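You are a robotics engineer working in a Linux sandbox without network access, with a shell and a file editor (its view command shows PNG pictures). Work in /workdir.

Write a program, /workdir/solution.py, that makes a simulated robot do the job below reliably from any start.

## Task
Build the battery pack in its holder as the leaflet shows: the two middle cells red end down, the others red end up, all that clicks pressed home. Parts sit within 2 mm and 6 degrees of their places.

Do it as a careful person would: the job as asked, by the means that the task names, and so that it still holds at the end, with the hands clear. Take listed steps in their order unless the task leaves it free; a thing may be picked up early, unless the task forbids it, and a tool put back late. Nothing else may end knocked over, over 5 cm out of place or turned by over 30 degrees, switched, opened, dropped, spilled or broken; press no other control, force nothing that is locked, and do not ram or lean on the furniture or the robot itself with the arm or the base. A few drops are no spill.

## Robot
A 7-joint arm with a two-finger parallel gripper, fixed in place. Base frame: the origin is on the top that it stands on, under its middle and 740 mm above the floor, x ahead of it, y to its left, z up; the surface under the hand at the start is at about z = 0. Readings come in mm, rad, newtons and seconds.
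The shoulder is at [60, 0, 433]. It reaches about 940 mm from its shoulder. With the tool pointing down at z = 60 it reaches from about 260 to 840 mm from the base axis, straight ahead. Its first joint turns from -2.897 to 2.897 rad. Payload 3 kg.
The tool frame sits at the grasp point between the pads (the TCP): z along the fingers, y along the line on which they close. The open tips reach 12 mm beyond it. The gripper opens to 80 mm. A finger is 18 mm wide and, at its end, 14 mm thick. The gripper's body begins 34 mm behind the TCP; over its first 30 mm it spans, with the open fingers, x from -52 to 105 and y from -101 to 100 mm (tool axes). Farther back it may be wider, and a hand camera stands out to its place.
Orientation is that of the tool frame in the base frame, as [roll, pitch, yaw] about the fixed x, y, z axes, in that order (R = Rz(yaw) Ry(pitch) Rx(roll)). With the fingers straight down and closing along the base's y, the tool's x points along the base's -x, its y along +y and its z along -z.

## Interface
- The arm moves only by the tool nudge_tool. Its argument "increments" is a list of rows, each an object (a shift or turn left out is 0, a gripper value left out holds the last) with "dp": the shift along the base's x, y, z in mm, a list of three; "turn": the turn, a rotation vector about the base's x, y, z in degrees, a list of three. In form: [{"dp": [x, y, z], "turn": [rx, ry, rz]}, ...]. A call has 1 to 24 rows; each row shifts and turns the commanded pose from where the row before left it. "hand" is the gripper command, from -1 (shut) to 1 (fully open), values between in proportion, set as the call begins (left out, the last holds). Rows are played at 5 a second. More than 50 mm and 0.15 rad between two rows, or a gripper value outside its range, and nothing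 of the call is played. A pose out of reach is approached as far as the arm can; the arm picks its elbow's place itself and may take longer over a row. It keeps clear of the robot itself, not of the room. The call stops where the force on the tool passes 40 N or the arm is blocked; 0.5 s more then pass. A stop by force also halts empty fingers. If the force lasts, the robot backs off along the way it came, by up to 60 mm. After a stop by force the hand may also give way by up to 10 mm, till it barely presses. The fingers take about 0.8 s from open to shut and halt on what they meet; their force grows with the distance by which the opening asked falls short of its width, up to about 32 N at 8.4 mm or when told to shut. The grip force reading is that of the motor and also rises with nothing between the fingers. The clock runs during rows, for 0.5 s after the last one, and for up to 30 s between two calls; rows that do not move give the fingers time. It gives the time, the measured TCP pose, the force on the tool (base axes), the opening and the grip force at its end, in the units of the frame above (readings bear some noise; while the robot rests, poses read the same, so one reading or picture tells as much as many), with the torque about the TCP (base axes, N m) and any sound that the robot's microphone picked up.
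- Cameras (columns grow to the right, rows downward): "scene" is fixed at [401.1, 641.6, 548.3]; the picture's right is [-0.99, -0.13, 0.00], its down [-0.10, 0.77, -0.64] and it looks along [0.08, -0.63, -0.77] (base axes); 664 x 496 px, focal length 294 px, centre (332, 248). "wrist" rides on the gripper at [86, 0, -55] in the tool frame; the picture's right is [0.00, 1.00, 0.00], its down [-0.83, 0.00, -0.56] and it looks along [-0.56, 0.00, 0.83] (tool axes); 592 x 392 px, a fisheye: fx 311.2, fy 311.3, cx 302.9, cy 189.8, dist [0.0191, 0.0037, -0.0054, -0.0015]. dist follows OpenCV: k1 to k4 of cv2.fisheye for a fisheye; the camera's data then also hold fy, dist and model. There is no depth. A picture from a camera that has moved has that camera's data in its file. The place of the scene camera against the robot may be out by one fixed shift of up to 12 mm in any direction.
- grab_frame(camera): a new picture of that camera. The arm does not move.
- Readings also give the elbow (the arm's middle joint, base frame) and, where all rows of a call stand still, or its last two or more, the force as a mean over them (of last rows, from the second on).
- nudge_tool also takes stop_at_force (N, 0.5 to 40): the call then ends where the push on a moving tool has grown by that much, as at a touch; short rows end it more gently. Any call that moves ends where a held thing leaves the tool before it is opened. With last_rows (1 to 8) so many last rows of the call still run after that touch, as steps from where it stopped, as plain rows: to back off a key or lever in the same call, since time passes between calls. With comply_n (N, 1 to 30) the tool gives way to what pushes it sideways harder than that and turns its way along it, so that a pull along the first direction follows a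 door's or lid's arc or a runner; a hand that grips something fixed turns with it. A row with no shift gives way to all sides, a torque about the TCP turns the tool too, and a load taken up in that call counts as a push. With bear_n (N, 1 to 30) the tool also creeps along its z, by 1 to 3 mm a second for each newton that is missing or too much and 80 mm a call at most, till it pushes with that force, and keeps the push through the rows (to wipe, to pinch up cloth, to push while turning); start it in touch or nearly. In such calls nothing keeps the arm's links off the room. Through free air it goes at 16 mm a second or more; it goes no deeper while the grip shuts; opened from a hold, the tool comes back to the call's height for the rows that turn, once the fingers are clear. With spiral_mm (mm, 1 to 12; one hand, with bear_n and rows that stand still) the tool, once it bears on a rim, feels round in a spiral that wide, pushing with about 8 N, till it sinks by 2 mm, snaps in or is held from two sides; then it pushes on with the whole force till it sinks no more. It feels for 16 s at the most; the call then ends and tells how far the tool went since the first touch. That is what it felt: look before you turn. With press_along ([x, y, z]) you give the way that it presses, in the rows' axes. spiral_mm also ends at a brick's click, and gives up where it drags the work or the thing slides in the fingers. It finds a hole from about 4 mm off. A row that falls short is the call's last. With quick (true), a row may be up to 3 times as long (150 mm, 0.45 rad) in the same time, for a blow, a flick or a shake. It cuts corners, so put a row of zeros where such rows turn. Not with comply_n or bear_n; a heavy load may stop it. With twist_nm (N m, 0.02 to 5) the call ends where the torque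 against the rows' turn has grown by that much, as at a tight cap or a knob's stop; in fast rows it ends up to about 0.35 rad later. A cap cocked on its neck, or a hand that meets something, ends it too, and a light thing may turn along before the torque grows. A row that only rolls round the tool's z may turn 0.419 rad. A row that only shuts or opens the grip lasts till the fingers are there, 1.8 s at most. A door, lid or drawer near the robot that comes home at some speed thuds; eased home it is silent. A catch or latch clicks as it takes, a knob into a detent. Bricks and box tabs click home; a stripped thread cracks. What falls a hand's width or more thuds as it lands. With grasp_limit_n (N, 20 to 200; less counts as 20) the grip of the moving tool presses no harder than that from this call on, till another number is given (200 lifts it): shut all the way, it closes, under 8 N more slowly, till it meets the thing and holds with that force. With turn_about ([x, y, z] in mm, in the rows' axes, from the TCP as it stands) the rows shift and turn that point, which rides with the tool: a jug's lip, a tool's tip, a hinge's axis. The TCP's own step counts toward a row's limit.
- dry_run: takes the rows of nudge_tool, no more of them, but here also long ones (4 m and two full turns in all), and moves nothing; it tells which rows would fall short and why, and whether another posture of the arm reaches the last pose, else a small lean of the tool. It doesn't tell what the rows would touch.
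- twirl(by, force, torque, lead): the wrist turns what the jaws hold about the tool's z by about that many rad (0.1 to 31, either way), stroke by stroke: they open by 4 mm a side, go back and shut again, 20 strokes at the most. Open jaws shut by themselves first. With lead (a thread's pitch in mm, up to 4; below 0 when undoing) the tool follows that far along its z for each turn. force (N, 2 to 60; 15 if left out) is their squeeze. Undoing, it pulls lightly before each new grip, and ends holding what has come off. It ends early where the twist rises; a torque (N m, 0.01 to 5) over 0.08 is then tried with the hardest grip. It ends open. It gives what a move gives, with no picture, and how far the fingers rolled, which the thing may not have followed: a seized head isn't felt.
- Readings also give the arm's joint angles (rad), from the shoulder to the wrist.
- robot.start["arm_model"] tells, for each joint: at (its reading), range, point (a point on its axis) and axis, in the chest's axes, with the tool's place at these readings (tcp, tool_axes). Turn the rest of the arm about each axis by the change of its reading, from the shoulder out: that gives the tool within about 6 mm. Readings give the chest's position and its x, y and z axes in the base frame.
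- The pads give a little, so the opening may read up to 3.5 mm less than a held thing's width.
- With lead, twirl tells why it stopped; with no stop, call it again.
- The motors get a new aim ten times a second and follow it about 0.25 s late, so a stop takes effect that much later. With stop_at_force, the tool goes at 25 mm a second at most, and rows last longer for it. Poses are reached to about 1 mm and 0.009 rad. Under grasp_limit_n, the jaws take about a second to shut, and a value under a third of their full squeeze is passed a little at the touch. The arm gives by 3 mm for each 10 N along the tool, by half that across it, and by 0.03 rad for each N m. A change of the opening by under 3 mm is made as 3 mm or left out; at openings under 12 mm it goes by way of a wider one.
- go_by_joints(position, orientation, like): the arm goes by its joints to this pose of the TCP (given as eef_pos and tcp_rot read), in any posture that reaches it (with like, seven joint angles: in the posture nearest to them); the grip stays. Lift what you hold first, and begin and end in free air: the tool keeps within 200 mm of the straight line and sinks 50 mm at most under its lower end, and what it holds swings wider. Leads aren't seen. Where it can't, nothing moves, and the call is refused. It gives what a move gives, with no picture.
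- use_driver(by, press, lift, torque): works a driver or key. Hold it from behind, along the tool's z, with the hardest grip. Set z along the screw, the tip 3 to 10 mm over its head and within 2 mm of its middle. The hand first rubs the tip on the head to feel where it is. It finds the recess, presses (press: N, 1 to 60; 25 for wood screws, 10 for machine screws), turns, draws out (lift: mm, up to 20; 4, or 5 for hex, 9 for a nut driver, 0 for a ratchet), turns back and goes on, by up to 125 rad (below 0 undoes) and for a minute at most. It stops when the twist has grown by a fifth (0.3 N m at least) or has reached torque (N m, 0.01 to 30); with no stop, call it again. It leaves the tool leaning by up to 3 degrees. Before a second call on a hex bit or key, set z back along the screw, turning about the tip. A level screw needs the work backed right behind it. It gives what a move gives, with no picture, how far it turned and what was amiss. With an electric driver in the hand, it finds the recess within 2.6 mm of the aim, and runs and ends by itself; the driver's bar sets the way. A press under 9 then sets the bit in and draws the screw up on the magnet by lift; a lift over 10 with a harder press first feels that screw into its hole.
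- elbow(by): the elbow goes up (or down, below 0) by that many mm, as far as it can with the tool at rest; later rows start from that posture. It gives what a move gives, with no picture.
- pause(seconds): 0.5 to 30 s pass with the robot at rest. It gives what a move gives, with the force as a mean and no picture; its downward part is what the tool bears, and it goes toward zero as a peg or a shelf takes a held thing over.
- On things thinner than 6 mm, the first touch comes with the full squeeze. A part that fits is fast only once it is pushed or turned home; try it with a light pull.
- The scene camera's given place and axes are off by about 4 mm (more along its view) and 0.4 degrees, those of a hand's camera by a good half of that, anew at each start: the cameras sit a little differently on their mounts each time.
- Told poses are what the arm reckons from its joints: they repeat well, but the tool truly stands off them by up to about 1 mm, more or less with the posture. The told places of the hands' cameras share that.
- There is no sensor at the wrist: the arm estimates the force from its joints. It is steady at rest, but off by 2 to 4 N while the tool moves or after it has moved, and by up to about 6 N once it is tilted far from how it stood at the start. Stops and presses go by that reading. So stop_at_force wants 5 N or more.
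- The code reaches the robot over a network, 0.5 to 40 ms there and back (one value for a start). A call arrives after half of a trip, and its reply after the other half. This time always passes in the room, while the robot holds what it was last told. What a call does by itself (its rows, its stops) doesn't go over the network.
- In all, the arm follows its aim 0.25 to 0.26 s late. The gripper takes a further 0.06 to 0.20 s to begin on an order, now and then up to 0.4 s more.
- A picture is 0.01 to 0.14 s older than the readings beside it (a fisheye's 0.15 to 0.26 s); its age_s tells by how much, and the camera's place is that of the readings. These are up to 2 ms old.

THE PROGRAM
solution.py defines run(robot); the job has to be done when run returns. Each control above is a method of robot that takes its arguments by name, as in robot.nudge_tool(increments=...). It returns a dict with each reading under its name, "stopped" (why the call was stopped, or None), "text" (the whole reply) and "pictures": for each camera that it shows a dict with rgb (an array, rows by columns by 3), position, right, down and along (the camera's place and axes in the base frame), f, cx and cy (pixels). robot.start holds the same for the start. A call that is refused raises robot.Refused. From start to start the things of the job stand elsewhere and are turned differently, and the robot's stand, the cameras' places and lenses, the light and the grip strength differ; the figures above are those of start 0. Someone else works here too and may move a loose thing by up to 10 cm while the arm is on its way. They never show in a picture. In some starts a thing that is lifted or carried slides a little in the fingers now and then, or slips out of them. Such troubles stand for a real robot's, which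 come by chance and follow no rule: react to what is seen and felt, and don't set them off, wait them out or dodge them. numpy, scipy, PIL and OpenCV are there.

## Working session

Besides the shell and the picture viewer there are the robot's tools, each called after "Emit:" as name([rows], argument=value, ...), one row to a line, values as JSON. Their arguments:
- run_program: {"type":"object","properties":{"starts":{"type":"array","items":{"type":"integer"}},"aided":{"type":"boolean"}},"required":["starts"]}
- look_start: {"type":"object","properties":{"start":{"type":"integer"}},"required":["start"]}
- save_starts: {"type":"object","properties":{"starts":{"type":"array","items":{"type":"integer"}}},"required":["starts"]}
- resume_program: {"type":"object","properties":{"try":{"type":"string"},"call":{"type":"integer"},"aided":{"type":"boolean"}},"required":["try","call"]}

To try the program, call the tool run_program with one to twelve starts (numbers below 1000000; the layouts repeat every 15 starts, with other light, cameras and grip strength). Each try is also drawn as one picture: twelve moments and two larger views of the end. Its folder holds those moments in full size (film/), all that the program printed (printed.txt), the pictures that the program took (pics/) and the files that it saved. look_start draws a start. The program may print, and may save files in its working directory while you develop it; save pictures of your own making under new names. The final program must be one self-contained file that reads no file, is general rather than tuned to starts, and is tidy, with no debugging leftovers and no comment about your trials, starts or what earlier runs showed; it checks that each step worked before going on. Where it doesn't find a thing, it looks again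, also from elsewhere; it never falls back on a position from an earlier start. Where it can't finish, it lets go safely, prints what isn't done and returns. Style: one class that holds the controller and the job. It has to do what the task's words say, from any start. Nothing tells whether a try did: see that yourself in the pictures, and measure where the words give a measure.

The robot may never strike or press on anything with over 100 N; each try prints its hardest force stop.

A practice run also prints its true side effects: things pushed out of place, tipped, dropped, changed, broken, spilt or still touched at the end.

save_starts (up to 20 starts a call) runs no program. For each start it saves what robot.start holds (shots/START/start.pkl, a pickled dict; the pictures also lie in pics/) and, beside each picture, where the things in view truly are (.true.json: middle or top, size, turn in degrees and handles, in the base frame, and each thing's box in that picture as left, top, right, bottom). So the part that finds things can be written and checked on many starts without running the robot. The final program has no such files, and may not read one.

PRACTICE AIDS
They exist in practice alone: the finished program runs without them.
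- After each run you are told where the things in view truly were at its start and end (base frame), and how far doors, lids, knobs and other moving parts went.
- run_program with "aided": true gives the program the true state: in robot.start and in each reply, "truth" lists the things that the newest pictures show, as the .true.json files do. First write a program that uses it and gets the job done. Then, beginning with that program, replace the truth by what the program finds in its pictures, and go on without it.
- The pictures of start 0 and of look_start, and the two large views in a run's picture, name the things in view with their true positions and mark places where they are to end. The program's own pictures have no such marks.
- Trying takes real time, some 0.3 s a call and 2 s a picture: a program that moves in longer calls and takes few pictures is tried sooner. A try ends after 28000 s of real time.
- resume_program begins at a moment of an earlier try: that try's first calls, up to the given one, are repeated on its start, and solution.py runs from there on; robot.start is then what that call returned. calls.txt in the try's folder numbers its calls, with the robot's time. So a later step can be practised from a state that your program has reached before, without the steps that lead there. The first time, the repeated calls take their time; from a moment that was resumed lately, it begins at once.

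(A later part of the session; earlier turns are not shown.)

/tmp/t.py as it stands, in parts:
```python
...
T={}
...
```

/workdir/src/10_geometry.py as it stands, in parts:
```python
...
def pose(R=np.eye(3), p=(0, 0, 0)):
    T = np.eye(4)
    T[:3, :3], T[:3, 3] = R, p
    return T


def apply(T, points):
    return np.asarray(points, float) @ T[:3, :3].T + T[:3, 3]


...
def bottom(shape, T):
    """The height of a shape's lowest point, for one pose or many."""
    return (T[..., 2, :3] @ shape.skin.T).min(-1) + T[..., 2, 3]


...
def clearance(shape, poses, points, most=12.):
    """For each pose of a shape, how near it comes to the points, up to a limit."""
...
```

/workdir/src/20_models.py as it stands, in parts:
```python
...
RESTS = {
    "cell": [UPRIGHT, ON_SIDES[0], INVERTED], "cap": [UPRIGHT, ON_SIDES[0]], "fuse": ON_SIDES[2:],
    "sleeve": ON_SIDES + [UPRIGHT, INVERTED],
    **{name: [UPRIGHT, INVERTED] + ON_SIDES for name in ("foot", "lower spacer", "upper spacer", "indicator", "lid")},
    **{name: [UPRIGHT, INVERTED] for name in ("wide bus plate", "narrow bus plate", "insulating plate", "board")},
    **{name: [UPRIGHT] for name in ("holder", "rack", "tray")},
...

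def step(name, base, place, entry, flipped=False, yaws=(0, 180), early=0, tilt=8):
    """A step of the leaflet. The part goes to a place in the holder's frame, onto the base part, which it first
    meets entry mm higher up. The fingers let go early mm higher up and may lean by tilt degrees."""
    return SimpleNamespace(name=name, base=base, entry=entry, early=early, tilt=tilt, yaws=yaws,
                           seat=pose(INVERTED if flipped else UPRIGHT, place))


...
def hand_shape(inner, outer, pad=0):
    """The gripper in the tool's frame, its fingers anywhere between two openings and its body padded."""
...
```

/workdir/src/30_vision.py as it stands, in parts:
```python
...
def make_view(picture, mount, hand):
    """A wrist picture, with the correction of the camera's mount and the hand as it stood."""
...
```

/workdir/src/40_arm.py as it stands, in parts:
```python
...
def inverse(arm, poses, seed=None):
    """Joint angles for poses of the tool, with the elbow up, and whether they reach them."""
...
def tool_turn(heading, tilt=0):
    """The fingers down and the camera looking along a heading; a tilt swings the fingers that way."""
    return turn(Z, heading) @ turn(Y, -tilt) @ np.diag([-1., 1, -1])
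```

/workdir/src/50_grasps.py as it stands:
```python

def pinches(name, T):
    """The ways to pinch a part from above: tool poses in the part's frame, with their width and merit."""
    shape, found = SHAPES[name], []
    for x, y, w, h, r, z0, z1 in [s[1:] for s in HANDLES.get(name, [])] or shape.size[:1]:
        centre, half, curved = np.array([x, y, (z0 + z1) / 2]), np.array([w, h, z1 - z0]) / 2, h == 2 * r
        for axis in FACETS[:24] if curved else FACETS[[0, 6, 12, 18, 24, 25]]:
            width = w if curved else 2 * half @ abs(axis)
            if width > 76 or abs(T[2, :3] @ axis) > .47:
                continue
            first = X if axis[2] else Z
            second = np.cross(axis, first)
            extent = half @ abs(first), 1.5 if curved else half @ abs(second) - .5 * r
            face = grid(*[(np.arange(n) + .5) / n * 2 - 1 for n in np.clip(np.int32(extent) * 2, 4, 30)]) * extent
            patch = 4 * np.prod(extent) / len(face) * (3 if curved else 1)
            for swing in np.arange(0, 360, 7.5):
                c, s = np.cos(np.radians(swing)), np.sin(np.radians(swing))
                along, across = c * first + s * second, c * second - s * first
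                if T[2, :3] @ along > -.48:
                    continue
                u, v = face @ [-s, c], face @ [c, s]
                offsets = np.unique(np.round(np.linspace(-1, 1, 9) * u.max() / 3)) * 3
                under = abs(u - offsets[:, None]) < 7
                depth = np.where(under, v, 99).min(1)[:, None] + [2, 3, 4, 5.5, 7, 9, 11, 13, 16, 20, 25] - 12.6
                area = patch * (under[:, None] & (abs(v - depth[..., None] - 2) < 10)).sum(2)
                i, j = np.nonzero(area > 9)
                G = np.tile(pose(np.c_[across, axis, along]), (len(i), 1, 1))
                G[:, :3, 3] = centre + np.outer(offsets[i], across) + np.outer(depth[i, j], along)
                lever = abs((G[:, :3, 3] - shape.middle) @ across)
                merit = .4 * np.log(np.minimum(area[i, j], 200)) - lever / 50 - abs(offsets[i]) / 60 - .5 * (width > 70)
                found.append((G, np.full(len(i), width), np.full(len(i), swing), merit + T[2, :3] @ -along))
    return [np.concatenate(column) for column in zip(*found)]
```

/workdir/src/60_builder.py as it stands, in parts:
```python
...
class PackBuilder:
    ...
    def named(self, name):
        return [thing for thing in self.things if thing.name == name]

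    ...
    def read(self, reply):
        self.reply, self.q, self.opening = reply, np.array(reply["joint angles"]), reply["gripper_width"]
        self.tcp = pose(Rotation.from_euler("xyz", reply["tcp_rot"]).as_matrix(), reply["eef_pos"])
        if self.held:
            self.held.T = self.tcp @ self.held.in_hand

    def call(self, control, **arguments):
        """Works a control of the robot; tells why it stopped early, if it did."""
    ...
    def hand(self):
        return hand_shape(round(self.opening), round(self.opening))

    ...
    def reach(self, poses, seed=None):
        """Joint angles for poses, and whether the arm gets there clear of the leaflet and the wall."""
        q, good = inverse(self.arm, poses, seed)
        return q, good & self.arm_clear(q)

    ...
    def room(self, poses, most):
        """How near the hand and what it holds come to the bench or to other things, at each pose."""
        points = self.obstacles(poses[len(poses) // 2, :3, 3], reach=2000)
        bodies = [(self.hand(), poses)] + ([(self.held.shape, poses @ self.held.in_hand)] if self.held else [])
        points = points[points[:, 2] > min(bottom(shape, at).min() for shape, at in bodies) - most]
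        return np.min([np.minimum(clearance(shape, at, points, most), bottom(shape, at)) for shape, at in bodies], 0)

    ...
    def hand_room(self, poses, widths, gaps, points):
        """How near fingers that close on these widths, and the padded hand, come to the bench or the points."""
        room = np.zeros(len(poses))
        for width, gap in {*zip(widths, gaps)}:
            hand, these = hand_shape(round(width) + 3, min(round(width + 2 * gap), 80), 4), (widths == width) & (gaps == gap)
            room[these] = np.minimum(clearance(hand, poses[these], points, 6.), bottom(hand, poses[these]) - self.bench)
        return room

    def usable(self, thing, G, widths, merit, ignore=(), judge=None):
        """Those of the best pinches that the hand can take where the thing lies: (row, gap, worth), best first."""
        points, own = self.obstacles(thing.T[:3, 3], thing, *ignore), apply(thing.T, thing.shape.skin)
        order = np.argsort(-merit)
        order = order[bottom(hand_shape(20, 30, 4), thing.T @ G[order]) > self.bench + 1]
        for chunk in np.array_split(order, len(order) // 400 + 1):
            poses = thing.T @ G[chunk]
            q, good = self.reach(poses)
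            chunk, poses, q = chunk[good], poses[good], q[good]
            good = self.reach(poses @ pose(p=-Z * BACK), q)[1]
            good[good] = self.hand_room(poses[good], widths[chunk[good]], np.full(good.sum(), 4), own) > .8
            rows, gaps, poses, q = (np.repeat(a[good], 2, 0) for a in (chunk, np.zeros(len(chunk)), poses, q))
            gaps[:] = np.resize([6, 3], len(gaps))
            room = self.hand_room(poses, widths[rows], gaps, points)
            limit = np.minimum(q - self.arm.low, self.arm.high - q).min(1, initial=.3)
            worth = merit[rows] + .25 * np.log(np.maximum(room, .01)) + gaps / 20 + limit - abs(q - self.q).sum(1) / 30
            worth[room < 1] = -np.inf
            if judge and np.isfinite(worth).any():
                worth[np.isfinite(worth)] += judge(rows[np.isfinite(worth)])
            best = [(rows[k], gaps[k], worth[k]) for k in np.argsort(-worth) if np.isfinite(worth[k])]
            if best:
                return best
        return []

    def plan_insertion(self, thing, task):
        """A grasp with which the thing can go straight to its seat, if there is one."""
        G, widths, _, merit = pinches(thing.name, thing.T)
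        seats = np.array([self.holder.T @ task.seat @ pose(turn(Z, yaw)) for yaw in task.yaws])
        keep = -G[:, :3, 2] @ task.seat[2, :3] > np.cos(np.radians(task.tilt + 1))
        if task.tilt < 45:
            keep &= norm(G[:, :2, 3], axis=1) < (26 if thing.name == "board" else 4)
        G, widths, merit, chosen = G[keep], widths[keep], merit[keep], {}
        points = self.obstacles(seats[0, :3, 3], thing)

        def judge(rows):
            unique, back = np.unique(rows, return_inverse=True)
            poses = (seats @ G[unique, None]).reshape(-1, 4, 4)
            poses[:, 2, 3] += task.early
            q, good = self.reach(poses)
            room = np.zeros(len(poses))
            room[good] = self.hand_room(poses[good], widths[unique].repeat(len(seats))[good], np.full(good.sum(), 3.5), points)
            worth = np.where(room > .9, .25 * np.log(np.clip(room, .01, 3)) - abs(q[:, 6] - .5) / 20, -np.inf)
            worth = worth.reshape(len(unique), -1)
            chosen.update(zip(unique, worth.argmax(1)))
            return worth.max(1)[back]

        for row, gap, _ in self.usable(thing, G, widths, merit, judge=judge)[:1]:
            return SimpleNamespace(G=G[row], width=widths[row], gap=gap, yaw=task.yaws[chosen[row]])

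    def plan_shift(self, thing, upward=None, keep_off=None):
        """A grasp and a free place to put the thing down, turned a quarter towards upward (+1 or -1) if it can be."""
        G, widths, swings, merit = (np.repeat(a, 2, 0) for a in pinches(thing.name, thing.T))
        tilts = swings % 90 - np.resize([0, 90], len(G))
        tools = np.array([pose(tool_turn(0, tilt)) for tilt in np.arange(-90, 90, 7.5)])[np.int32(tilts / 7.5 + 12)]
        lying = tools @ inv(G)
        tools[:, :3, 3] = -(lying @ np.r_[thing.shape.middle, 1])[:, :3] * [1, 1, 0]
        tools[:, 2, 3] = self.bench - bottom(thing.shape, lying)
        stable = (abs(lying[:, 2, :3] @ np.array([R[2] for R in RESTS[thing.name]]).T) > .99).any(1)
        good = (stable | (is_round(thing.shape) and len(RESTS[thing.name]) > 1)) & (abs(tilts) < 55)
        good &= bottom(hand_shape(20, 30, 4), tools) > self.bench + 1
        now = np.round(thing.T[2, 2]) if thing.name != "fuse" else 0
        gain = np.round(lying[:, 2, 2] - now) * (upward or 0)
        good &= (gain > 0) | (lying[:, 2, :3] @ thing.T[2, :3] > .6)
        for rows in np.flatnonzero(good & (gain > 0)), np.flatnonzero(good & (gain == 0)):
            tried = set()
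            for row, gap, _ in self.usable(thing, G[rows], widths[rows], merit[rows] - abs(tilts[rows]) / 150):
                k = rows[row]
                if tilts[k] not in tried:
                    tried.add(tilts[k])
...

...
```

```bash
                    place = self.free_place(thing, tools[k], G[k], widths[k], keep_off)
                    if place is not None:
                        return SimpleNamespace(G=G[k], width=widths[k], gap=gap, place=place)

    def free_place(self, thing, tool, G, width, keep_off):
        """Where on the bench a thing can be put down, with the tool standing like this to it, and taken up again."""
        spots = apply(self.holder.T, grid(np.arange(-420, 421, 20), np.arange(-160, 201, 20), [0])) * [1, 1, 0]
        spots = spots[abs(norm(spots, axis=1) - 560) < 150]
        points = self.obstacles(self.holder.T[:3, 3], thing, reach=2000)
        free = cKDTree(points[points[:, 2] < 120, :2]).query(spots[:, :2])[0] - norm(thing.shape.high - thing.shape.low) / 2
        cost = -np.minimum(free, 90) + norm(spots - thing.T[:3, 3], axis=1) / 25 + abs(norm(spots, axis=1) - 540) / 12
        if keep_off is not None:
            cost += np.maximum(200 - norm(spots - keep_off, axis=1), 0)
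        for spot in spots[np.argsort(cost)][free[np.argsort(cost)] > 22][:80]:
            radial = np.degrees(np.arctan2(spot[1], spot[0] - 60))
            poses = np.array([pose(turn(Z, radial + side + yaw), spot) @ tool for yaw in (0, 20, -20, 40, -40)
                              for side in (90, -90)])
            room = self.hand_room(poses, np.full(10, width), np.full(10, 6), points[norm(points - spot, axis=1) < 330])
            fits = (room > min(5, bottom(hand_shape(20, 30, 4), tool) - self.bench - .1)).reshape(5, 2).all(1)
            if fits.any():
                q, good = self.reach(poses)
                good = np.repeat(fits & good.reshape(5, 2).all(1), 2)
                if good.any():
                    return poses[np.argmax(good - np.arange(10) // 2 / 10 - abs(q[:, 6] - self.q[6]) / 100)] @ inv(G)

    # ------------------------------------------------------------ handling

    def pick(self, thing, plan):
        """Takes a thing up with a planned grasp, after a last look at it."""
        self.grip(max(plan.width + 2 * plan.gap, 14))
        self.travel(thing.T @ plan.G @ pose(p=-Z * BACK))
        view, others = self.look(), self.scenery(thing)
        T = fit(thing.shape, thing.T, [view], others, thing.T, [1.5, 1.5, .2, .1, .1, 2], (5, 3, 2))
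        if quality(thing.shape, T, [backdrop(view, others)], others) < .7 * LEAST.get(thing.name, .4):
            raise RuntimeError(f"the {thing.name} is no longer where it was")
        thing.T = T
        grasp = T @ plan.G
        self.slide(grasp @ pose(p=-Z * 30), 80)
        self.settle(grasp @ pose(p=-Z * 30))
        free = self.slide(grasp @ pose(p=-Z * 5), 25, stop_at_force=7) and self.slide(grasp, 8, stop_at_force=6)
        if not free and norm(grasp[:3, 3] - self.tcp[:3, 3]) > 2.5:
            self.back_off()
            raise RuntimeError(f"the fingers met something on the way to the {thing.name}")
        self.grip(0)
        if not -4 < self.opening - plan.width < 2 or self.opening < 1:
            self.grip(plan.width + 2 * plan.gap)
            self.back_off()
            raise RuntimeError(f"the fingers missed the {thing.name}")
        thing.in_hand, thing.width, self.held = inv(self.tcp) @ T, self.opening, thing
        thing.in_hand[1, 3] = inv(plan.G)[1, 3]
        self.slide(shifted(self.tcp, Z * 25), 50)

    def back_off(self, by=40):
        self.slide(self.tcp @ pose(p=-Z * by), 80)

    def let_go(self, gap=5):
        thing, self.held = self.held, None
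        self.grip(max(self.opening + 2 * gap + 1, 14))
        thing.views = []

    def check_hold(self, view):
        """Measures how the held thing sits between the fingers."""
        thing, others = self.held, self.scenery(self.held)
        T = fit(thing.shape, thing.T, [view], others, thing.T, [1.5, 1, 1.5, .5, 3, .7], (6, 4, 2), self.tcp[:3, :3])
        score = quality(thing.shape, T, [backdrop(view, others)], others)
        thing.T, thing.in_hand = T, inv(self.tcp) @ T
        return score

    def put_down(self, place):
        """Sets the held thing down on the bench."""
        thing = self.held
        self.travel(shifted(place, Z * 30) @ inv(thing.in_hand))
        self.check_hold(self.look())
        goal = place @ inv(thing.in_hand)
        self.slide(shifted(goal, Z * 5), 25, stop_at_force=7) and self.slide(shifted(goal, -Z * 2), 5, stop_at_force=5)
        self.let_go()
        self.back_off()

    def insert(self, task, yaw):
        """Brings the held part over its seat, lines it up by sight and pushes it in."""
        thing = self.held
        seat = self.holder.T @ task.seat @ pose(turn(Z, yaw))
        self.travel(shifted(seat, Z * (task.entry + 25)) @ inv(thing.in_hand))
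        self.check_hold(self.look())
        above = shifted(seat, Z * (task.entry + 4)) @ inv(thing.in_hand)
        self.slide(above, 40)
        self.settle(above)
        self.check_hold(self.look())
        above = shifted(seat, Z * (task.entry + 4)) @ inv(thing.in_hand)
        self.settle(above)
        self.slide(shifted(above, -Z * (task.entry + 4 - task.early + 3 * (not task.early))), 6, stop_at_force=8)
        self.let_go(3)
        self.back_off(60)
        thing.T, thing.loose = seat, False

    # ------------------------------------------------------------ the job

    def shift(self, thing, upward=None, keep_off=None):
        plan = self.plan_shift(thing, upward, keep_off)
        if not plan:
            raise RuntimeError(f"no way was found to take the {thing.name}")
        self.pick(thing, plan)
        self.put_down(plan.place)

    def uncover(self):
        """Takes flat parts off whatever they lie on."""
        for thing in self.things:
            if thing.name in LEANING and thing.T is not None:
                grown = shifted(thing.T, -Z * 8)
                if bottom(thing.shape, thing.T) > 4 or any(clearance(thing.shape, [thing.T, grown], apply(T, s.skin)).min() < 4
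                                                           for s, T in self.scenery(thing)):
                    self.locate(thing)
                    self.shift(thing)

    def do(self, task):
        loose = [thing for thing in self.named(task.name) if thing.loose]
        thing = min(loose, key=lambda t: 1e4 if t.T is None else abs(norm(t.T[:3, 3]) - 540))
        for _ in range(5):
            self.locate(thing)
            plan = self.plan_insertion(thing, task)
            if plan:
                self.pick(thing, plan)
                return self.insert(task, plan.yaw)
            self.shift(thing, task.seat[2, 2])

    def build(self):
        self.find_holder()
        self.survey()
        self.uncover()
        for task in STEPS:
            self.do(task)


def run(robot):
    PackBuilder(robot).build()
E
python - <<'E'
s=open('/workdir/src/00_head.py').read()
s=s.replace("from scipy.spatial.transform","from scipy.spatial import cKDTree\nfrom scipy.spatial.transform")
s=s.replace("\n# A colour is","CAMERA, SIGHT = np.array([86, 0, -55]), np.array([-.5634, 0, .8262])   # the wrist camera, in the tool's frame\nBACK = 60     # how far behind a grasp the hand stops for a last look\nWALL = 500    # how far behind the holder the wall stands\n\n# A colour is")
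open('/workdir/src/00_head.py','w').write(s)
s=open('/workdir/src/20_models.py').read()
s=s.replace("UPRIGHT, INVERTED =",'''FURNITURE = ["plinth", "holder", "leaflet", "rack", "tray"]
SEARCH_ORDER = FURNITURE + ["insulating plate", "lid", *["cell"] * 6, "sleeve", "upper spacer", "foot", "lower spacer",
                            "wide bus plate", "narrow bus plate", "indicator", "fuse", "board", "cap"]
LEANING = ("fuse", "board")
LEAST = {"board": .28, "foot": .33, "holder": .55}   # the quality at which a match is believed, where not 0.4
UPRIGHT, INVERTED =''',1)
open('/workdir/src/20_models.py','w').write(s)
E
cat > dev/tail.py <<'E'


# ================= development only
import pickle, time, traceback, base64, zlib
np.set_printoptions(precision=2, suppress=True, linewidth=200)
NM={'pack foot':'foot','lower cell spacer':'lower spacer','lithium cell':'cell','upper cell spacer':'upper spacer','protection board':'board','red fuse':'fuse','charge indicator':'indicator','pack sleeve':'sleeve','pack lid':'lid'}
class Spy:
    def __init__(s, robot): s.r=robot; s.start=robot.start; s.Refused=robot.Refused; s.n=CFG.get('call',0); s.b=None; s.pics=[]; s.truth=[]; s.calls=[]; s.wait=0
    def __getattr__(s, name):
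        def f(**k):
            t=time.time(); d=getattr(s.r,name)(**k); s.n+=1; s.wait+=time.time()-t
            if 'truth' in d: s.truth=d['truth']
            rec={a:b for a,b in d.items() if a not in('pictures','truth')}; s.calls.append((s.n,name,k,rec))
            if name=='grab_frame':
                P=dict(d['pictures'][k['camera']]); P['rgb']=cv2.imencode('.png',P['rgb'])[1]
                s.pics.append(dict(n=s.n,pic=P,p=d['eef_pos'],R=Rotation.from_euler('xyz',d['tcp_rot']).as_matrix(),w=d['gripper_width'],truth=d.get('truth'),state=state(s.b)))
            extra=d['text'].split('\n'); extra=[l for l in extra if l.split(':')[0] not in d or 'sound' in l.split(':')[0]]
            if d['stopped'] or (extra and name!='grab_frame') or s.b.verbose: print('     ',s.n,name,{a:b for a,b in k.items() if a not in('increments','position','like','orientation')},np.array(d['eef_pos']),'F',np.array(d['ft_force']),'w',d['gripper_width'],d['stopped'] or '',' | '.join(extra))
            return d
        return f
def state(b):
    return dict(mount=b.mount,bench=b.bench,held=[i for i,t in enumerate(b.things) if t is b.held],
                things=[{k:v for k,v in vars(t).items() if k not in('shape','views')} for t in b.things],
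                **{k:getattr(b,k) for k in KEEP if hasattr(b,k)})
KEEP=('done','green')
def restore(b,S):
    for t,d in zip(b.things,S['things']): vars(t).update(d)
    b.mount,b.bench=S['mount'],S['bench']; b.held=b.things[S['held'][0]] if S['held'] else None
    for k in KEEP:
        if k in S: setattr(b,k,S[k])
def show(b,t):
    if t.T is None: return t.name+' missing'
    c=apply(t.T,t.shape.middle); s='%s c=%s up=%s yaw %.1f'%(t.name,c.round(1),t.T[2,:3].round(2),np.degrees(np.arctan2(t.T[1,0],t.T[0,0])))
    tr=[u for u in b.robot.truth if NM.get(u['name'],u['name'])==t.name]
    if tr: u=min(tr,key=lambda u:norm(c-u['centre'])); s+=' truth d=%s yaw %s tilt %s'%((c-u['centre']).round(1),u['yaw'],u['tilt'])
    return s
def wrap(name,after=None,verbose=False):
    old=getattr(PackBuilder,name)
    def f(b,*a,**k):
        t0=time.time(); n0=b.robot.n; w0=b.robot.wait; b.states[n0,name]=pickle.dumps(state(b)); v=b.verbose; b.verbose=v or verbose
        if name=='do': print('=== do',STEPS.index(a[0]) if False else [s is a[0] for s in STEPS].index(True),a[0].name,'call',n0,'t %.0f'%b.reply['time_s'])
        try: r=old(b,*a,**k)
        except RuntimeError as e: print('  !!',name,e); raise
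        finally: b.verbose=v
        if after: print('  %s@%d'%(name,n0),after(b,r,*a),'[%.0fs]'%(time.time()-t0-(b.robot.wait-w0)))
        return r
    setattr(PackBuilder,name,f)
def plan_text(b,r,t,*a):
    if not r: return None
    P=t.T@r.G; s='w %.0f gap %.0f tcp(part) %s tilt %.0f cam %+.0f'%(r.width,r.gap,r.G[:3,3].round(1),np.degrees(np.arccos(-P[2,2])),np.degrees(np.arcsin(P[2,0])))
    return s+(' -> %s up %s'%(r.place[:3,3].round(),r.place[2,:3].round()) if hasattr(r,'place') else '')
def hand_text(T): return '%s %s'%(T[:3,3].round(1),np.degrees(rotvec(T[:3,:3])).round(1))
wrap('find_holder',lambda b,r:'%s mount %s leaflet %s'%(show(b,b.holder),hand_text(b.mount),(inv(b.holder.T)@b.leaflet.T)[:3,3].round()))
wrap('survey',lambda b,r,*a:'missing %s'%[t.name for t in b.things if t.T is None])
wrap('search',lambda b,r,t:show(b,t))
wrap('locate',lambda b,r,t:show(b,t))
wrap('plan_insertion',plan_text); wrap('plan_shift',plan_text)
wrap('pick',lambda b,r,t,p:'w %.1f off %s'%(b.opening,hand_text(t.in_hand@p.G)))
_ch=PackBuilder.check_hold
def check_hold(b,*a):
    t=b.held; before=t.in_hand; r=_ch(b,*a); D=t.in_hand@inv(before); c=apply(before,t.shape.middle)
    print('    hold q %.2f moved %s turned %s'%(r,(apply(D,c)-c).round(1),np.degrees(rotvec(D[:3,:3])).round(1))); return r
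PackBuilder.check_hold=check_hold
wrap('put_down',lambda b,r,*a:''); wrap('insert',lambda b,r,*a:'',CFG.get('verbose',False)); wrap('do')
def run(robot):
    spy=Spy(robot); b=PackBuilder(spy); spy.b=b; b.verbose=False; b.states={}; t0=time.time()
    try:
        if 'state' in CFG: restore(b,pickle.loads(base64.b64decode(CFG['state'])))
        exec(CFG.get('code','b.build()'),globals(),dict(b=b))
    except Exception: traceback.print_exc(file=__import__('sys').stdout)
    pickle.dump(dict(pics=spy.pics,states=b.states,calls=spy.calls,end=state(b),start={k:v for k,v in robot.start.items() if k!='pictures'}),open('log.pkl','wb'))
    print('END calls',spy.n,'real %.0f wait %.0f sim %.0f'%(time.time()-t0,spy.wait,b.reply['time_s']))
E
cat > dev/make.py <<'E'
"""make.py [final] | [code=...] [verbose=1] [from=RUN:CALL:METHOD]"""
import glob,sys,pickle,base64
src=''.join(open(f).read() for f in sorted(glob.glob('/workdir/src/*.py')))
if sys.argv[1:]!=['final']:
    cfg=dict(a.split('=',1) for a in sys.argv[1:])
    if 'code' in cfg and cfg['code'].endswith('.py'): cfg['code']=open(cfg['code']).read()
    if 'from' in cfg:
        r,n,m=cfg.pop('from').split(':'); cfg['call']=int(n)
        cfg['state']=base64.b64encode(pickle.load(open(glob.glob(f'/workdir/runs/{r}/log.pkl')[0],'rb'))['states'][int(n),m]).decode()
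    src+='\nCFG=%r\n'%cfg+open('/workdir/dev/tail.py').read()
open('/workdir/solution.py','w').write(src); compile(src,'s','exec')
E
python dev/make.py verbose=1 code="b.find_holder(); b.survey(); b.uncover(); b.do(STEPS[0]); b.do(STEPS[1])"
cat > /tmp/t.py <<'E'
exec(open('/workdir/dev/lib.py').read())
import json
st=pickle.load(open('shots/4/start.pkl','rb')); b=PackBuilder(SimpleNamespace(start=st))
T={}
for f in glob.glob(f'/workdir/shots/4/pics/*.true.json'):
    d=json.load(open(f)); d=d if isinstance(d,list) else d.get('things',d)
    for t in d: T[(t['name'],tuple(t['centre']))]=t
b.holder.T=flat(550,197,180)
for t in T.values():
    n=NM[t['name']]; R=turn(Z,t['yaw'])@RESTS[n][0]; th=[u for u in b.named(n) if u.T is None][0]; th.T=pose(R,np.array(t['centre'])-R@SHAPES[n].middle)
for task in STEPS:
    th=b.named(task.name)[0]
    if th.T is None: continue
    t0=time.time(); p=b.plan_insertion(th,task); t1=time.time(); p2=b.plan_shift(th,task.seat[2,2])
    print(task.name,th.T[:3,3].round(),p and (p.G[:3,3],p.width,p.gap),p2 and (p2.G[:3,3],p2.G[:3,2],p2.place[:3,3].round(),p2.place[2,:3].round()),'%.1f %.1f'%(t1-t0,time.time()-t1))
E
python /tmp/t.py
```

```text
foot [434. 328.   0.] (array([ 0.  , -0.  , 17.55]), np.float64(56.100000000000016), np.float64(6.0)) (array([ 0.  , -0.  , 17.55]), array([-0.,  0., -1.]), array([430.,  -3.,   0.]), array([ 0., -0.,  1.])) 0.4 0.8
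lower spacer [567. 360.  -0.] (array([-0. ,  0. , 19.1]), np.float64(50.00000000000001), np.float64(6.0)) (array([-0. ,  0. , 19.1]), array([ 0., -0., -1.]), array([430.,  -3.,   0.]), array([-0.,  0.,  1.])) 0.4 0.4
cell [830. 144.   4.] None (array([ 0.43,  1.61, 34.67]), array([-0.16, -0.59, -0.79]), array([430.,  28.,   9.]), array([0., 1., 0.])) 0.1 1.3
cell [830. 144.   4.] None (array([ 0.43,  1.61, 34.67]), array([-0.16, -0.59, -0.79]), array([430.,  28.,   9.]), array([0., 1., 0.])) 0.1 0.9
cell [830. 144.   4.] (array([ 0.  , -0.  , 56.52]), np.float64(18.35), np.float64(6.0)) (array([ 1.74, -1.74, 51.23]), array([-0.09,  0.09, -0.99]), array([430.,   5.,   2.]), array([ 0., -0.,  1.])) 1.9 1.1
cell [830. 144.   4.] (array([ 0.  , -0.  , 56.52]), np.float64(18.35), np.float64(6.0)) (array([ 1.74, -1.74, 51.23]), array([-0.09,  0.09, -0.99]), array([430.,   5.,   2.]), array([ 0., -0.,  1.])) 2.1 1.8
cell [830. 144.   4.] (array([ 0.  , -0.  , 56.52]), np.float64(18.35), np.float64(6.0)) (array([ 1.74, -1.74, 51.23]), array([-0.09,  0.09, -0.99]), array([430.,   5.,   2.]), array([ 0., -0.,  1.])) 1.7 1.3
cell [830. 144.   4.] (array([ 0.  , -0.  , 56.52]), np.float64(18.35), np.float64(6.0)) (array([ 1.74, -1.74, 51.23]), array([-0.09,  0.09, -0.99]), array([430.,   5.,   2.]), array([ 0., -0.,  1.])) 1.8 1.4
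upper spacer [164. 329.   0.] (array([ 0. , -0. , 17.1]), np.float64(50.000000000000014), np.float64(6.0)) (array([-0. ,  0. , 17.1]), array([ 0., -0., -1.]), array([430.,  -3.,   0.]), array([-0.,  0.,  1.])) 0.2 0.5
wide bus plate [376. 193.   0.] (array([ 0.  , -0.  , 16.77]), np.float64(7.8), np.float64(6.0)) (array([ 0.  ,  0.  , 16.77]), array([-0., -0., -1.]), array([430.,  -3.,   0.]), array([0., 0., 1.])) 0.7 1.0
narrow bus plate [290.  39.   0.] (array([ 0.97,  0.97, 18.77]), np.float64(7.8), np.float64(6.0)) (array([ 4.11,  4.11, 18.41]), array([-0.5 , -0.5 , -0.71]), array([430.,  17.,   0.]), array([-0., -0.,  1.])) 0.2 0.6
insulating plate [811. 289.  16.] None None 0.0 0.2
board [550.  99.   0.] (array([-24.4 ,  -1.49,  16.95]), np.float64(7.8), np.float64(6.0)) (array([-24.4,  -6. ,  17.7]), array([ 0.,  0., -1.]), array([450.,  17.,   0.]), array([-0., -0.,  1.])) 0.8 0.7
indicator [594. 265.  -0.] (array([ 3. , -0. , 17.1]), np.float64(22.700000000000003), np.float64(6.0)) (array([ 3. , -0. , 17.1]), array([-0.,  0., -1.]), array([430.,  57.,   0.]), array([ 0., -0.,  1.])) 0.7 0.4
fuse [550. 284.   3.] None (array([11.21, -0.  , 12.2 ]), array([-1.,  0., -0.]), array([431.,  48.,   2.]), array([ 1., -0.,  0.])) 0.0 0.2
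sleeve [315. 312.  28.] None (array([  0. , -22.7,  36.5]), array([-0.,  1., -0.]), array([430., -39.,  28.]), array([ 0., -1.,  0.])) 0.0 0.6
```

```bash
cd /workdir; python - <<'E'
s=open('src/50_grasps.py').read()
a=s.index("                under = abs(u"); b=s.index("                G = np.tile")
s=s[:a]+'''                under, up = abs(u - offsets[:, None]) < 8.7, T[2, :3]
                depth = np.where(under, v, 99).min(1)[:, None] + [3, 4, 5.5, 7, 9, 11, 13, 16, 20, 25] - 12.6
                tips = (apply(T, centre)[2] + offsets * (up @ across) + 12.3 * (up @ along) - 9 * abs(up @ across)
                        - (width / 2 + 20) * abs(up @ axis))
                depth = np.c_[depth, (tips - floor - 1.2) / -(up @ along)]
                firm = under * np.clip((10 - abs(u - offsets[:, None])) / 4, .5, 1)
                area = patch * (firm[:, None] * (abs(v - depth[..., None] - 2) < 10.2)).sum(2)
                i, j = np.nonzero((area > 3) & (depth <= depth[:, -1:] + 20))
'''+s[b:]
s=s.replace("def pinches(name, T):","def pinches(name, T, floor):").replace(".4 * np.log(np.minimum(area[i, j], 200))",".6 * np.log(np.minimum(area[i, j], 200))").replace("np.int32(extent) * 2, 4, 30)","np.int32(extent) * 4, 4, 40)").replace(" & (depth <= depth[:, -1:] + 20))"," & (depth <= depth[:, -1:]))")
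open('src/50_grasps.py','w').write(s)
s=open('src/60_builder.py').read()
s=s.replace("pinches(thing.name, thing.T)","pinches(thing.name, thing.T, self.bench)")
s=s.replace("            room[these] = np.minimum(clearance(hand, poses[these], points, 6.), bottom(hand, poses[these]) - self.bench)","            room[these] = np.minimum(clearance(hand, poses[these], points, 6.), 2 * (bottom(hand, poses[these]) - self.bench))")
s=s.replace("        order = order[bottom(hand_shape(20, 30, 4), thing.T @ G[order]) > self.bench + 1]\n","        order = order[bottom(hand_shape(0, 0, 4), thing.T @ G[order]) > self.bench + 1]\n")
s=s.replace('''        good &= bottom(hand_shape(20, 30, 4), tools) > self.bench + 1
''','''        drop = np.maximum(self.bench + 1.1 - bottom(hand_shape(0, 0, 4), tools), 0)
        tools[:, 2, 3] += drop
        good &= drop < (6 if len(RESTS[thing.name]) == 2 else .1)
''').replace("merit[rows] - abs(tilts[rows]) / 150)","(merit - abs(tilts) / 150 - drop / 10)[rows])")
s=s.replace("min(5, bottom(hand_shape(20, 30, 4), tool) - self.bench - .1))","min(5, 2 * (bottom(hand_shape(0, 0, 4), tool) - self.bench) - .1))")
open('src/60_builder.py','w').write(s)
E
cat >> /tmp/t.py <<'E'
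th=b.named('sleeve')[0]
G,w,sw,m=pinches('sleeve',th.T,0); k=(w>73.5)&(sw%90==45); print(k.sum(), G[k][np.argsort(-m[k])[:5],:3,3]); print(b.usable(th,G[k],w[k],m[k])[:3])
E
sed -i 's/p and (p.G\[:3,3\],p.width,p.gap),p2 and (p2.G\[:3,3\],p2.G\[:3,2\],p2.place\[:3,3\].round(),p2.place\[2,:3\].round())/*((p.G[:3,3],p.G[:3,2],p.width,p.gap) if p else [0]),"|",*((p2.G[:3,3],p2.G[:3,2],p2.place[:3,3].round(),p2.place[2,:3].round()) if p2 else [0])/; s/for task in STEPS:/for task in STEPS[:3]+STEPS[7:]:/' /tmp/t.py; python /tmp/t.py
```

```text
foot [434. 328.   0.] [ 0.   -0.   14.32] [-0.  0. -1.] 56.100000000000016 6.0 | [ 0.   -0.   14.32] [-0.  0. -1.] [430.  -3.   0.] [ 0. -0.  1.] 0.4 0.7
lower spacer [567. 360.  -0.] [-0.    0.   16.35] [ 0. -0. -1.] 50.00000000000001 6.0 | [-0.    0.   16.35] [ 0. -0. -1.] [430.  -3.   0.] [-0.  0.  1.] 0.4 0.5
cell [830. 144.   4.] 0 | [ 0.87  3.25 36.89] [-0.16 -0.59 -0.79] [430.  28.   9.] [0. 1. 0.] 0.1 1.1
cell [830. 144.   4.] [ 0.   -0.   56.79] [-0.  0. -1.] 18.35 6.0 | [ 1.77 -1.77 51.5 ] [-0.09  0.09 -0.99] [430.   5.   2.] [ 0. -0.  1.] 1.5 0.8
upper spacer [164. 329.   0.] [ 0.   -0.   15.35] [-0.  0. -1.] 50.000000000000014 6.0 | [-0.    0.   15.35] [ 0. -0. -1.] [430.  -3.   0.] [-0.  0.  1.] 0.2 0.4
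wide bus plate [376. 193.   0.] [ 0.   -0.   15.04] [-0.  0. -1.] 7.8 6.0 | [ 0.    0.   15.04] [-0. -0. -1.] [430.  -3.   0.] [0. 0. 1.] 0.5 0.7
narrow bus plate [290.  39.   0.] [ 0.99  0.57 17.05] [-0.11 -0.07 -0.99] 7.8 6.0 | [ 3.2   3.2  17.12] [-0.5  -0.5  -0.71] [430.  17.   0.] [-0. -0.  1.] 0.2 0.4
insulating plate [811. 289.  16.] 0 | [ 9.11 -0.   10.61] [-0.71  0.   -0.71] [430.  -3.   6.] [-0.  0.  1.] 0.0 0.2
board [550.  99.   0.] [-24.4   -1.37  16.01] [-0.    0.13 -0.99] 7.8 6.0 | [-24.4   -6.    16.45] [ 0.  0. -1.] [450.  17.   0.] [-0. -0.  1.] 0.4 0.4
indicator [594. 265.  -0.] [ 3.   -0.   15.35] [-0.  0. -1.] 22.700000000000003 6.0 | [ 3.   -0.   15.35] [-0.  0. -1.] [430.  57.   0.] [ 0. -0.  1.] 0.7 0.6
fuse [550. 284.   3.] 0 | [10.5 -0.   9.2] [-1.  0. -0.] [431.  48.   3.] [ 1. -0.  0.] 0.1 0.2
sleeve [315. 312.  28.] 0 | [  0.   -25.93  36.5 ] [-0.  1. -0.] [430. -39.  28.] [ 0. -1.  0.] 0.1 0.7
340 [[ -0.   -25.72  62.22]
 [ -0.   -22.19  58.69]
 [  0.    11.64  24.86]
 [  0.   -25.72  62.22]
 [ -0.   -22.19  14.31]]
[(np.int64(126), np.float64(6.0), np.float64(4.36024219785111)), (np.int64(125), np.float64(6.0), np.float64(4.360107149587812)), (np.int64(126), np.float64(3.0), np.float64(4.21024219785111))]
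```

```bash
cd /workdir; python - <<'E'
s=open('src/60_builder.py').read()
s=s.replace("tilts = swings % 90 -","tilts = -swings % 90 -")
s=s.replace("place = self.free_place(thing, tools[k], G[k], widths[k], keep_off)","again = gain[k] > 0 and abs(lying[k, 2, 2]) < .5\n                    place = self.free_place(thing, tools[k], G[k], widths[k], keep_off, again)")
s=s.replace("def free_place(self, thing, tool, G, width, keep_off):","def free_place(self, thing, tool, G, width, keep_off, again):")
a=s.index("            fits = (room >"); b=s.index("    # ------------------------------------------------------------ handling")
s=s[:a]+'''            good = room > min(5, 2 * (bottom(hand_shape(0, 0, 4), tool) - self.bench) - .1)
            if good.any():
                q, reached = self.reach(poses)
                good &= reached
                good &= good.reshape(5, 2).all(1).repeat(2) | (not again)
                if good.any():
                    return poses[np.argmax(good - np.arange(10) // 2 / 10 - abs(q[:, 6] - self.q[6]) / 100)] @ inv(G)

'''+s[b:]
s=s.replace("early=0, tilt=8)","early=0, tilt=8)")
open('src/60_builder.py','w').write(s)
E
cat >> /tmp/t.py <<'E'
for r in (420,500,600,700):
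    out=[]
    for h in (-130,-110,-90,-70,-50):
        ti=np.arange(-60,61,7.5); P=np.array([pose(tool_turn(h,t),[r,0,20]) for t in ti]); q,ok=inverse(b.arm,P)
        out.append(''.join('#' if o else '.' for o in ok))
    print(r,*out)
E
python /tmp/t.py | tail -16;  python dev/make.py verbose=1 code="b.find_holder(); b.survey(); b.uncover(); b.do(STEPS[0]); b.do(STEPS[1])"
```

```text
narrow bus plate [290.  39.   0.] [ 0.99  0.57 17.05] [-0.11 -0.07 -0.99] 7.8 6.0 | [ 0.99  0.57 17.05] [-0.11 -0.07 -0.99] [430.  17.   0.] [-0. -0.  1.] 0.2 0.3
insulating plate [811. 289.  16.] 0 | [ 2.71 -0.   11.61] [-0.26  0.   -0.97] [430.  -3.   4.] [ 0. -0.  1.] 0.1 0.3
board [550.  99.   0.] [-24.4   -1.37  16.01] [-0.    0.13 -0.99] 7.8 6.0 | [-24.4   -1.37  16.01] [ 0.    0.13 -0.99] [450.  17.   0.] [-0. -0.  1.] 0.5 0.7
indicator [594. 265.  -0.] [ 3.   -0.   15.35] [-0.  0. -1.] 22.700000000000003 6.0 | [ 3.   -0.   15.35] [-0.  0. -1.] [430.  57.   0.] [ 0. -0.  1.] 0.7 1.0
fuse [550. 284.   3.] 0 | [10.5 -0.   9.2] [-1.  0. -0.] [431.  48.   3.] [ 1. -0.  0.] 0.1 0.3
sleeve [315. 312.  28.] 0 | [  0.   -25.93  36.5 ] [-0.  1. -0.] [430. -39.  28.] [ 0. -1.  0.] 0.1 0.6
340 [[ -0.   -25.72  62.22]
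 [ -0.   -22.19  58.69]
 [  0.    11.64  24.86]
 [  0.   -25.72  62.22]
 [ -0.   -22.19  14.31]]
[(np.int64(126), np.float64(6.0), np.float64(4.36024219785111)), (np.int64(125), np.float64(6.0), np.float64(4.360107149587812)), (np.int64(126), np.float64(3.0), np.float64(4.21024219785111))]
420 #####...###...... ############..... ###########...... ###########...... ###########......
500 ##########....... ###########...... ############..... ###########...... #############....
600 ########......... #########........ ##########....... ##########....... ###########......
700 ########......... #########........ ###########...... ############..... ..##########.....
```

Emit:
run_program(starts=[4], aided=true)

```text
start 4: the program ran to its end; ended at 4 s after 3 calls; force stops 0; side effects: none; picture: runs/010_start4/film.png
truly, at the start (base frame, mm): pack foot middle [434.0, 328.0, 6.0], turned -145.0 degrees; lower cell spacer middle [567.0, 360.0, 10.0], turned -24.0 degrees; lithium cell middle [830.0, 144.0, 37.0], turned -168.0 degrees; lithium cell middle [688.0, 37.0, 33.0], turned -83.0 degrees; lithium cell middle [785.0, 159.0, 37.0], turned 129.0 degrees; lithium cell middle [602.0, 28.0, 33.0], turned -172.0 degrees; lithium cell middle [454.0, 215.0, 33.0], turned 156.0 degrees; lithium cell middle [645.0, 81.0, 33.0], turned -94.0 degrees; upper cell spacer middle [164.0, 329.0, 7.0], turned 25.0 degrees; wide bus plate middle [376.0, 193.0, 8.0], turned 158.0 degrees; narrow bus plate middle [290.0, 39.0, 8.0], turned -31.0 degrees; insulating plate middle [811.0, 289.0, 18.0], turned 153.0 degrees; protection board middle [550.0, 99.0, 5.0], turned -72.0 degrees; red fuse middle [543.0, 289.0, 3.0], turned -36.0 degrees; charge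 indicator middle [594.0, 265.0, 7.0], turned 118.0 degrees; pack sleeve middle [282.0, 297.0, 28.0], turned 115.0 degrees
truly, at the end (base frame, mm): pack foot middle [434.0, 328.0, 6.0], turned -145.0 degrees; lower cell spacer middle [567.0, 360.0, 10.0], turned -24.0 degrees; lithium cell middle [830.0, 144.0, 37.0], turned -168.0 degrees; lithium cell middle [688.0, 37.0, 33.0], turned -83.0 degrees; lithium cell middle [785.0, 159.0, 37.0], turned 129.0 degrees; lithium cell middle [602.0, 28.0, 33.0], turned -172.0 degrees; lithium cell middle [454.0, 215.0, 33.0], turned 156.0 degrees; lithium cell middle [645.0, 81.0, 33.0], turned -94.0 degrees; upper cell spacer middle [164.0, 329.0, 7.0], turned 25.0 degrees; wide bus plate middle [376.0, 193.0, 8.0], turned 158.0 degrees; narrow bus plate middle [290.0, 39.0, 8.0], turned -31.0 degrees; insulating plate middle [811.0, 289.0, 18.0], turned 153.0 degrees; protection board middle [550.0, 99.0, 5.0], turned -72.0 degrees; red fuse middle [543.0, 289.0, 3.0], turned -36.0 degrees; charge indicator middle [594.0, 265.0, 7.0], turned 118.0 degrees; pack sleeve middle [282.0, 297.0, 28.0], turned 115.0 degrees
Traceback (most recent call last):
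  File "solution.py", line 1261, in run
    exec(CFG.get('code','b.build()'),globals(),dict(b=b))
    ~~~~^^^^^^^^^^^^^^^^^^^^^^^^^^^^^^^^^^^^^^^^^^^^^^^^^
  File "<string>", line 1, in <module>
  File "solution.py", line 1234, in f
    try: r=old(b,*a,**k)
           ~~~^^^^^^^^^^
  File "solution.py", line 910, in find_holder
    views.append(self.look())
                 ~~~~~~~~~^^
  File "solution.py", line 853, in look
    self.read(self.robot.grab_frame(camera="wrist"))
              ~~~~~~~~~~~~~~~~~~~~~^^^^^^^^^^^^^^^^
  File "solution.py", line 1208, in f
    s.pics.append(dict(n=s.n,pic=P,p=d['eef_pos'],R=Rotation.from_euler('xyz',d['tcp_rot']).as_matrix(),w=d['gripper_width'],truth=d.get('truth'),state=state(s.b)))
                                     ~^^^^^^^^^^^
KeyError: 'eef_pos'
END calls 3 real 3 wait 3 sim 4
```

```bash
cd /workdir; python - <<'E'
s=open('src/60_builder.py').read()
s=s.replace('''        self.read(self.robot.grab_frame(camera="wrist"))
        return make_view(self.reply["pictures"]["wrist"], self.mount, (self.hand(), self.tcp))''','''        self.call("pause", seconds=.5)
        picture = self.robot.grab_frame(camera="wrist")["pictures"]["wrist"]
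        return make_view(picture, self.mount, (self.hand(), self.tcp))''')
open('src/60_builder.py','w').write(s)
s=open('dev/tail.py').read()
s=s.replace("p=d['eef_pos'],R=Rotation.from_euler('xyz',d['tcp_rot']).as_matrix(),w=d['gripper_width'],","p=s.b.tcp[:3,3],R=s.b.tcp[:3,:3],w=s.b.opening,")
s=s.replace("            extra=d['text']","                return d\n            extra=d['text']")
open('dev/tail.py','w').write(s)
E
wc -l src/*; python dev/make.py verbose=1 code="b.find_holder(); b.survey(); b.uncover(); b.do(STEPS[0]); b.do(STEPS[1])"
```

```text
   37 src/00_head.py
  162 src/10_geometry.py
  114 src/20_models.py
  339 src/30_vision.py
   49 src/40_arm.py
   37 src/50_grasps.py
  453 src/60_builder.py
 1191 total
```

Emit:
run_program(starts=[4], aided=true)

```text
start 4: the program ran to its end; ended at 25 s after 22 calls; force stops 0; side effects: none; picture: runs/011_start4/film.png
truly, at the start (base frame, mm): pack foot middle [434.0, 328.0, 6.0], turned -145.0 degrees; lower cell spacer middle [567.0, 360.0, 10.0], turned -24.0 degrees; lithium cell middle [830.0, 144.0, 37.0], turned -168.0 degrees; lithium cell middle [688.0, 37.0, 33.0], turned -83.0 degrees; lithium cell middle [785.0, 159.0, 37.0], turned 129.0 degrees; lithium cell middle [602.0, 28.0, 33.0], turned -172.0 degrees; lithium cell middle [454.0, 215.0, 33.0], turned 156.0 degrees; lithium cell middle [645.0, 81.0, 33.0], turned -94.0 degrees; upper cell spacer middle [164.0, 329.0, 7.0], turned 25.0 degrees; wide bus plate middle [376.0, 193.0, 8.0], turned 158.0 degrees; narrow bus plate middle [290.0, 39.0, 8.0], turned -31.0 degrees; insulating plate middle [811.0, 289.0, 18.0], turned 153.0 degrees; protection board middle [550.0, 99.0, 5.0], turned -72.0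 degrees; red fuse middle [543.0, 289.0, 3.0], turned -36.0 degrees; charge indicator middle [594.0, 265.0, 7.0], turned 118.0 degrees; pack sleeve middle [282.0, 297.0, 28.0], turned 115.0 degrees
truly, at the end (base frame, mm): pack foot middle [434.0, 328.0, 6.0], turned -145.0 degrees; lower cell spacer middle [567.0, 360.0, 10.0], turned -24.0 degrees; lithium cell middle [830.0, 144.0, 37.0], turned -168.0 degrees; lithium cell middle [688.0, 37.0, 33.0], turned -83.0 degrees; lithium cell middle [785.0, 159.0, 37.0], turned 129.0 degrees; lithium cell middle [602.0, 28.0, 33.0], turned -172.0 degrees; lithium cell middle [454.0, 215.0, 33.0], turned 156.0 degrees; lithium cell middle [645.0, 81.0, 33.0], turned -94.0 degrees; upper cell spacer middle [164.0, 329.0, 7.0], turned 25.0 degrees; wide bus plate middle [376.0, 193.0, 8.0], turned 158.0 degrees; narrow bus plate middle [290.0, 39.0, 8.0], turned -31.0 degrees; insulating plate middle [811.0, 289.0, 18.0], turned 153.0 degrees; protection board middle [550.0, 99.0, 5.0], turned -72.0 degrees; red fuse middle [543.0, 289.0, 3.0], turned -36.0 degrees; charge indicator middle [594.0, 265.0, 7.0], turned 118.0 degrees; pack sleeve middle [282.0, 297.0, 28.0], turned 115.0 degrees
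  !! find_holder the holder was not found
Traceback (most recent call last):
  File "solution.py", line 1263, in run
    exec(CFG.get('code','b.build()'),globals(),dict(b=b))
    ~~~~^^^^^^^^^^^^^^^^^^^^^^^^^^^^^^^^^^^^^^^^^^^^^^^^^
  File "<string>", line 1, in <module>
  File "solution.py", line 1236, in f
    try: r=old(b,*a,**k)
           ~~~^^^^^^^^^^
  File "solution.py", line 914, in find_holder
    raise RuntimeError("the holder was not found")
RuntimeError: the holder was not found
END calls 22 real 23 wait 14 sim 25
```

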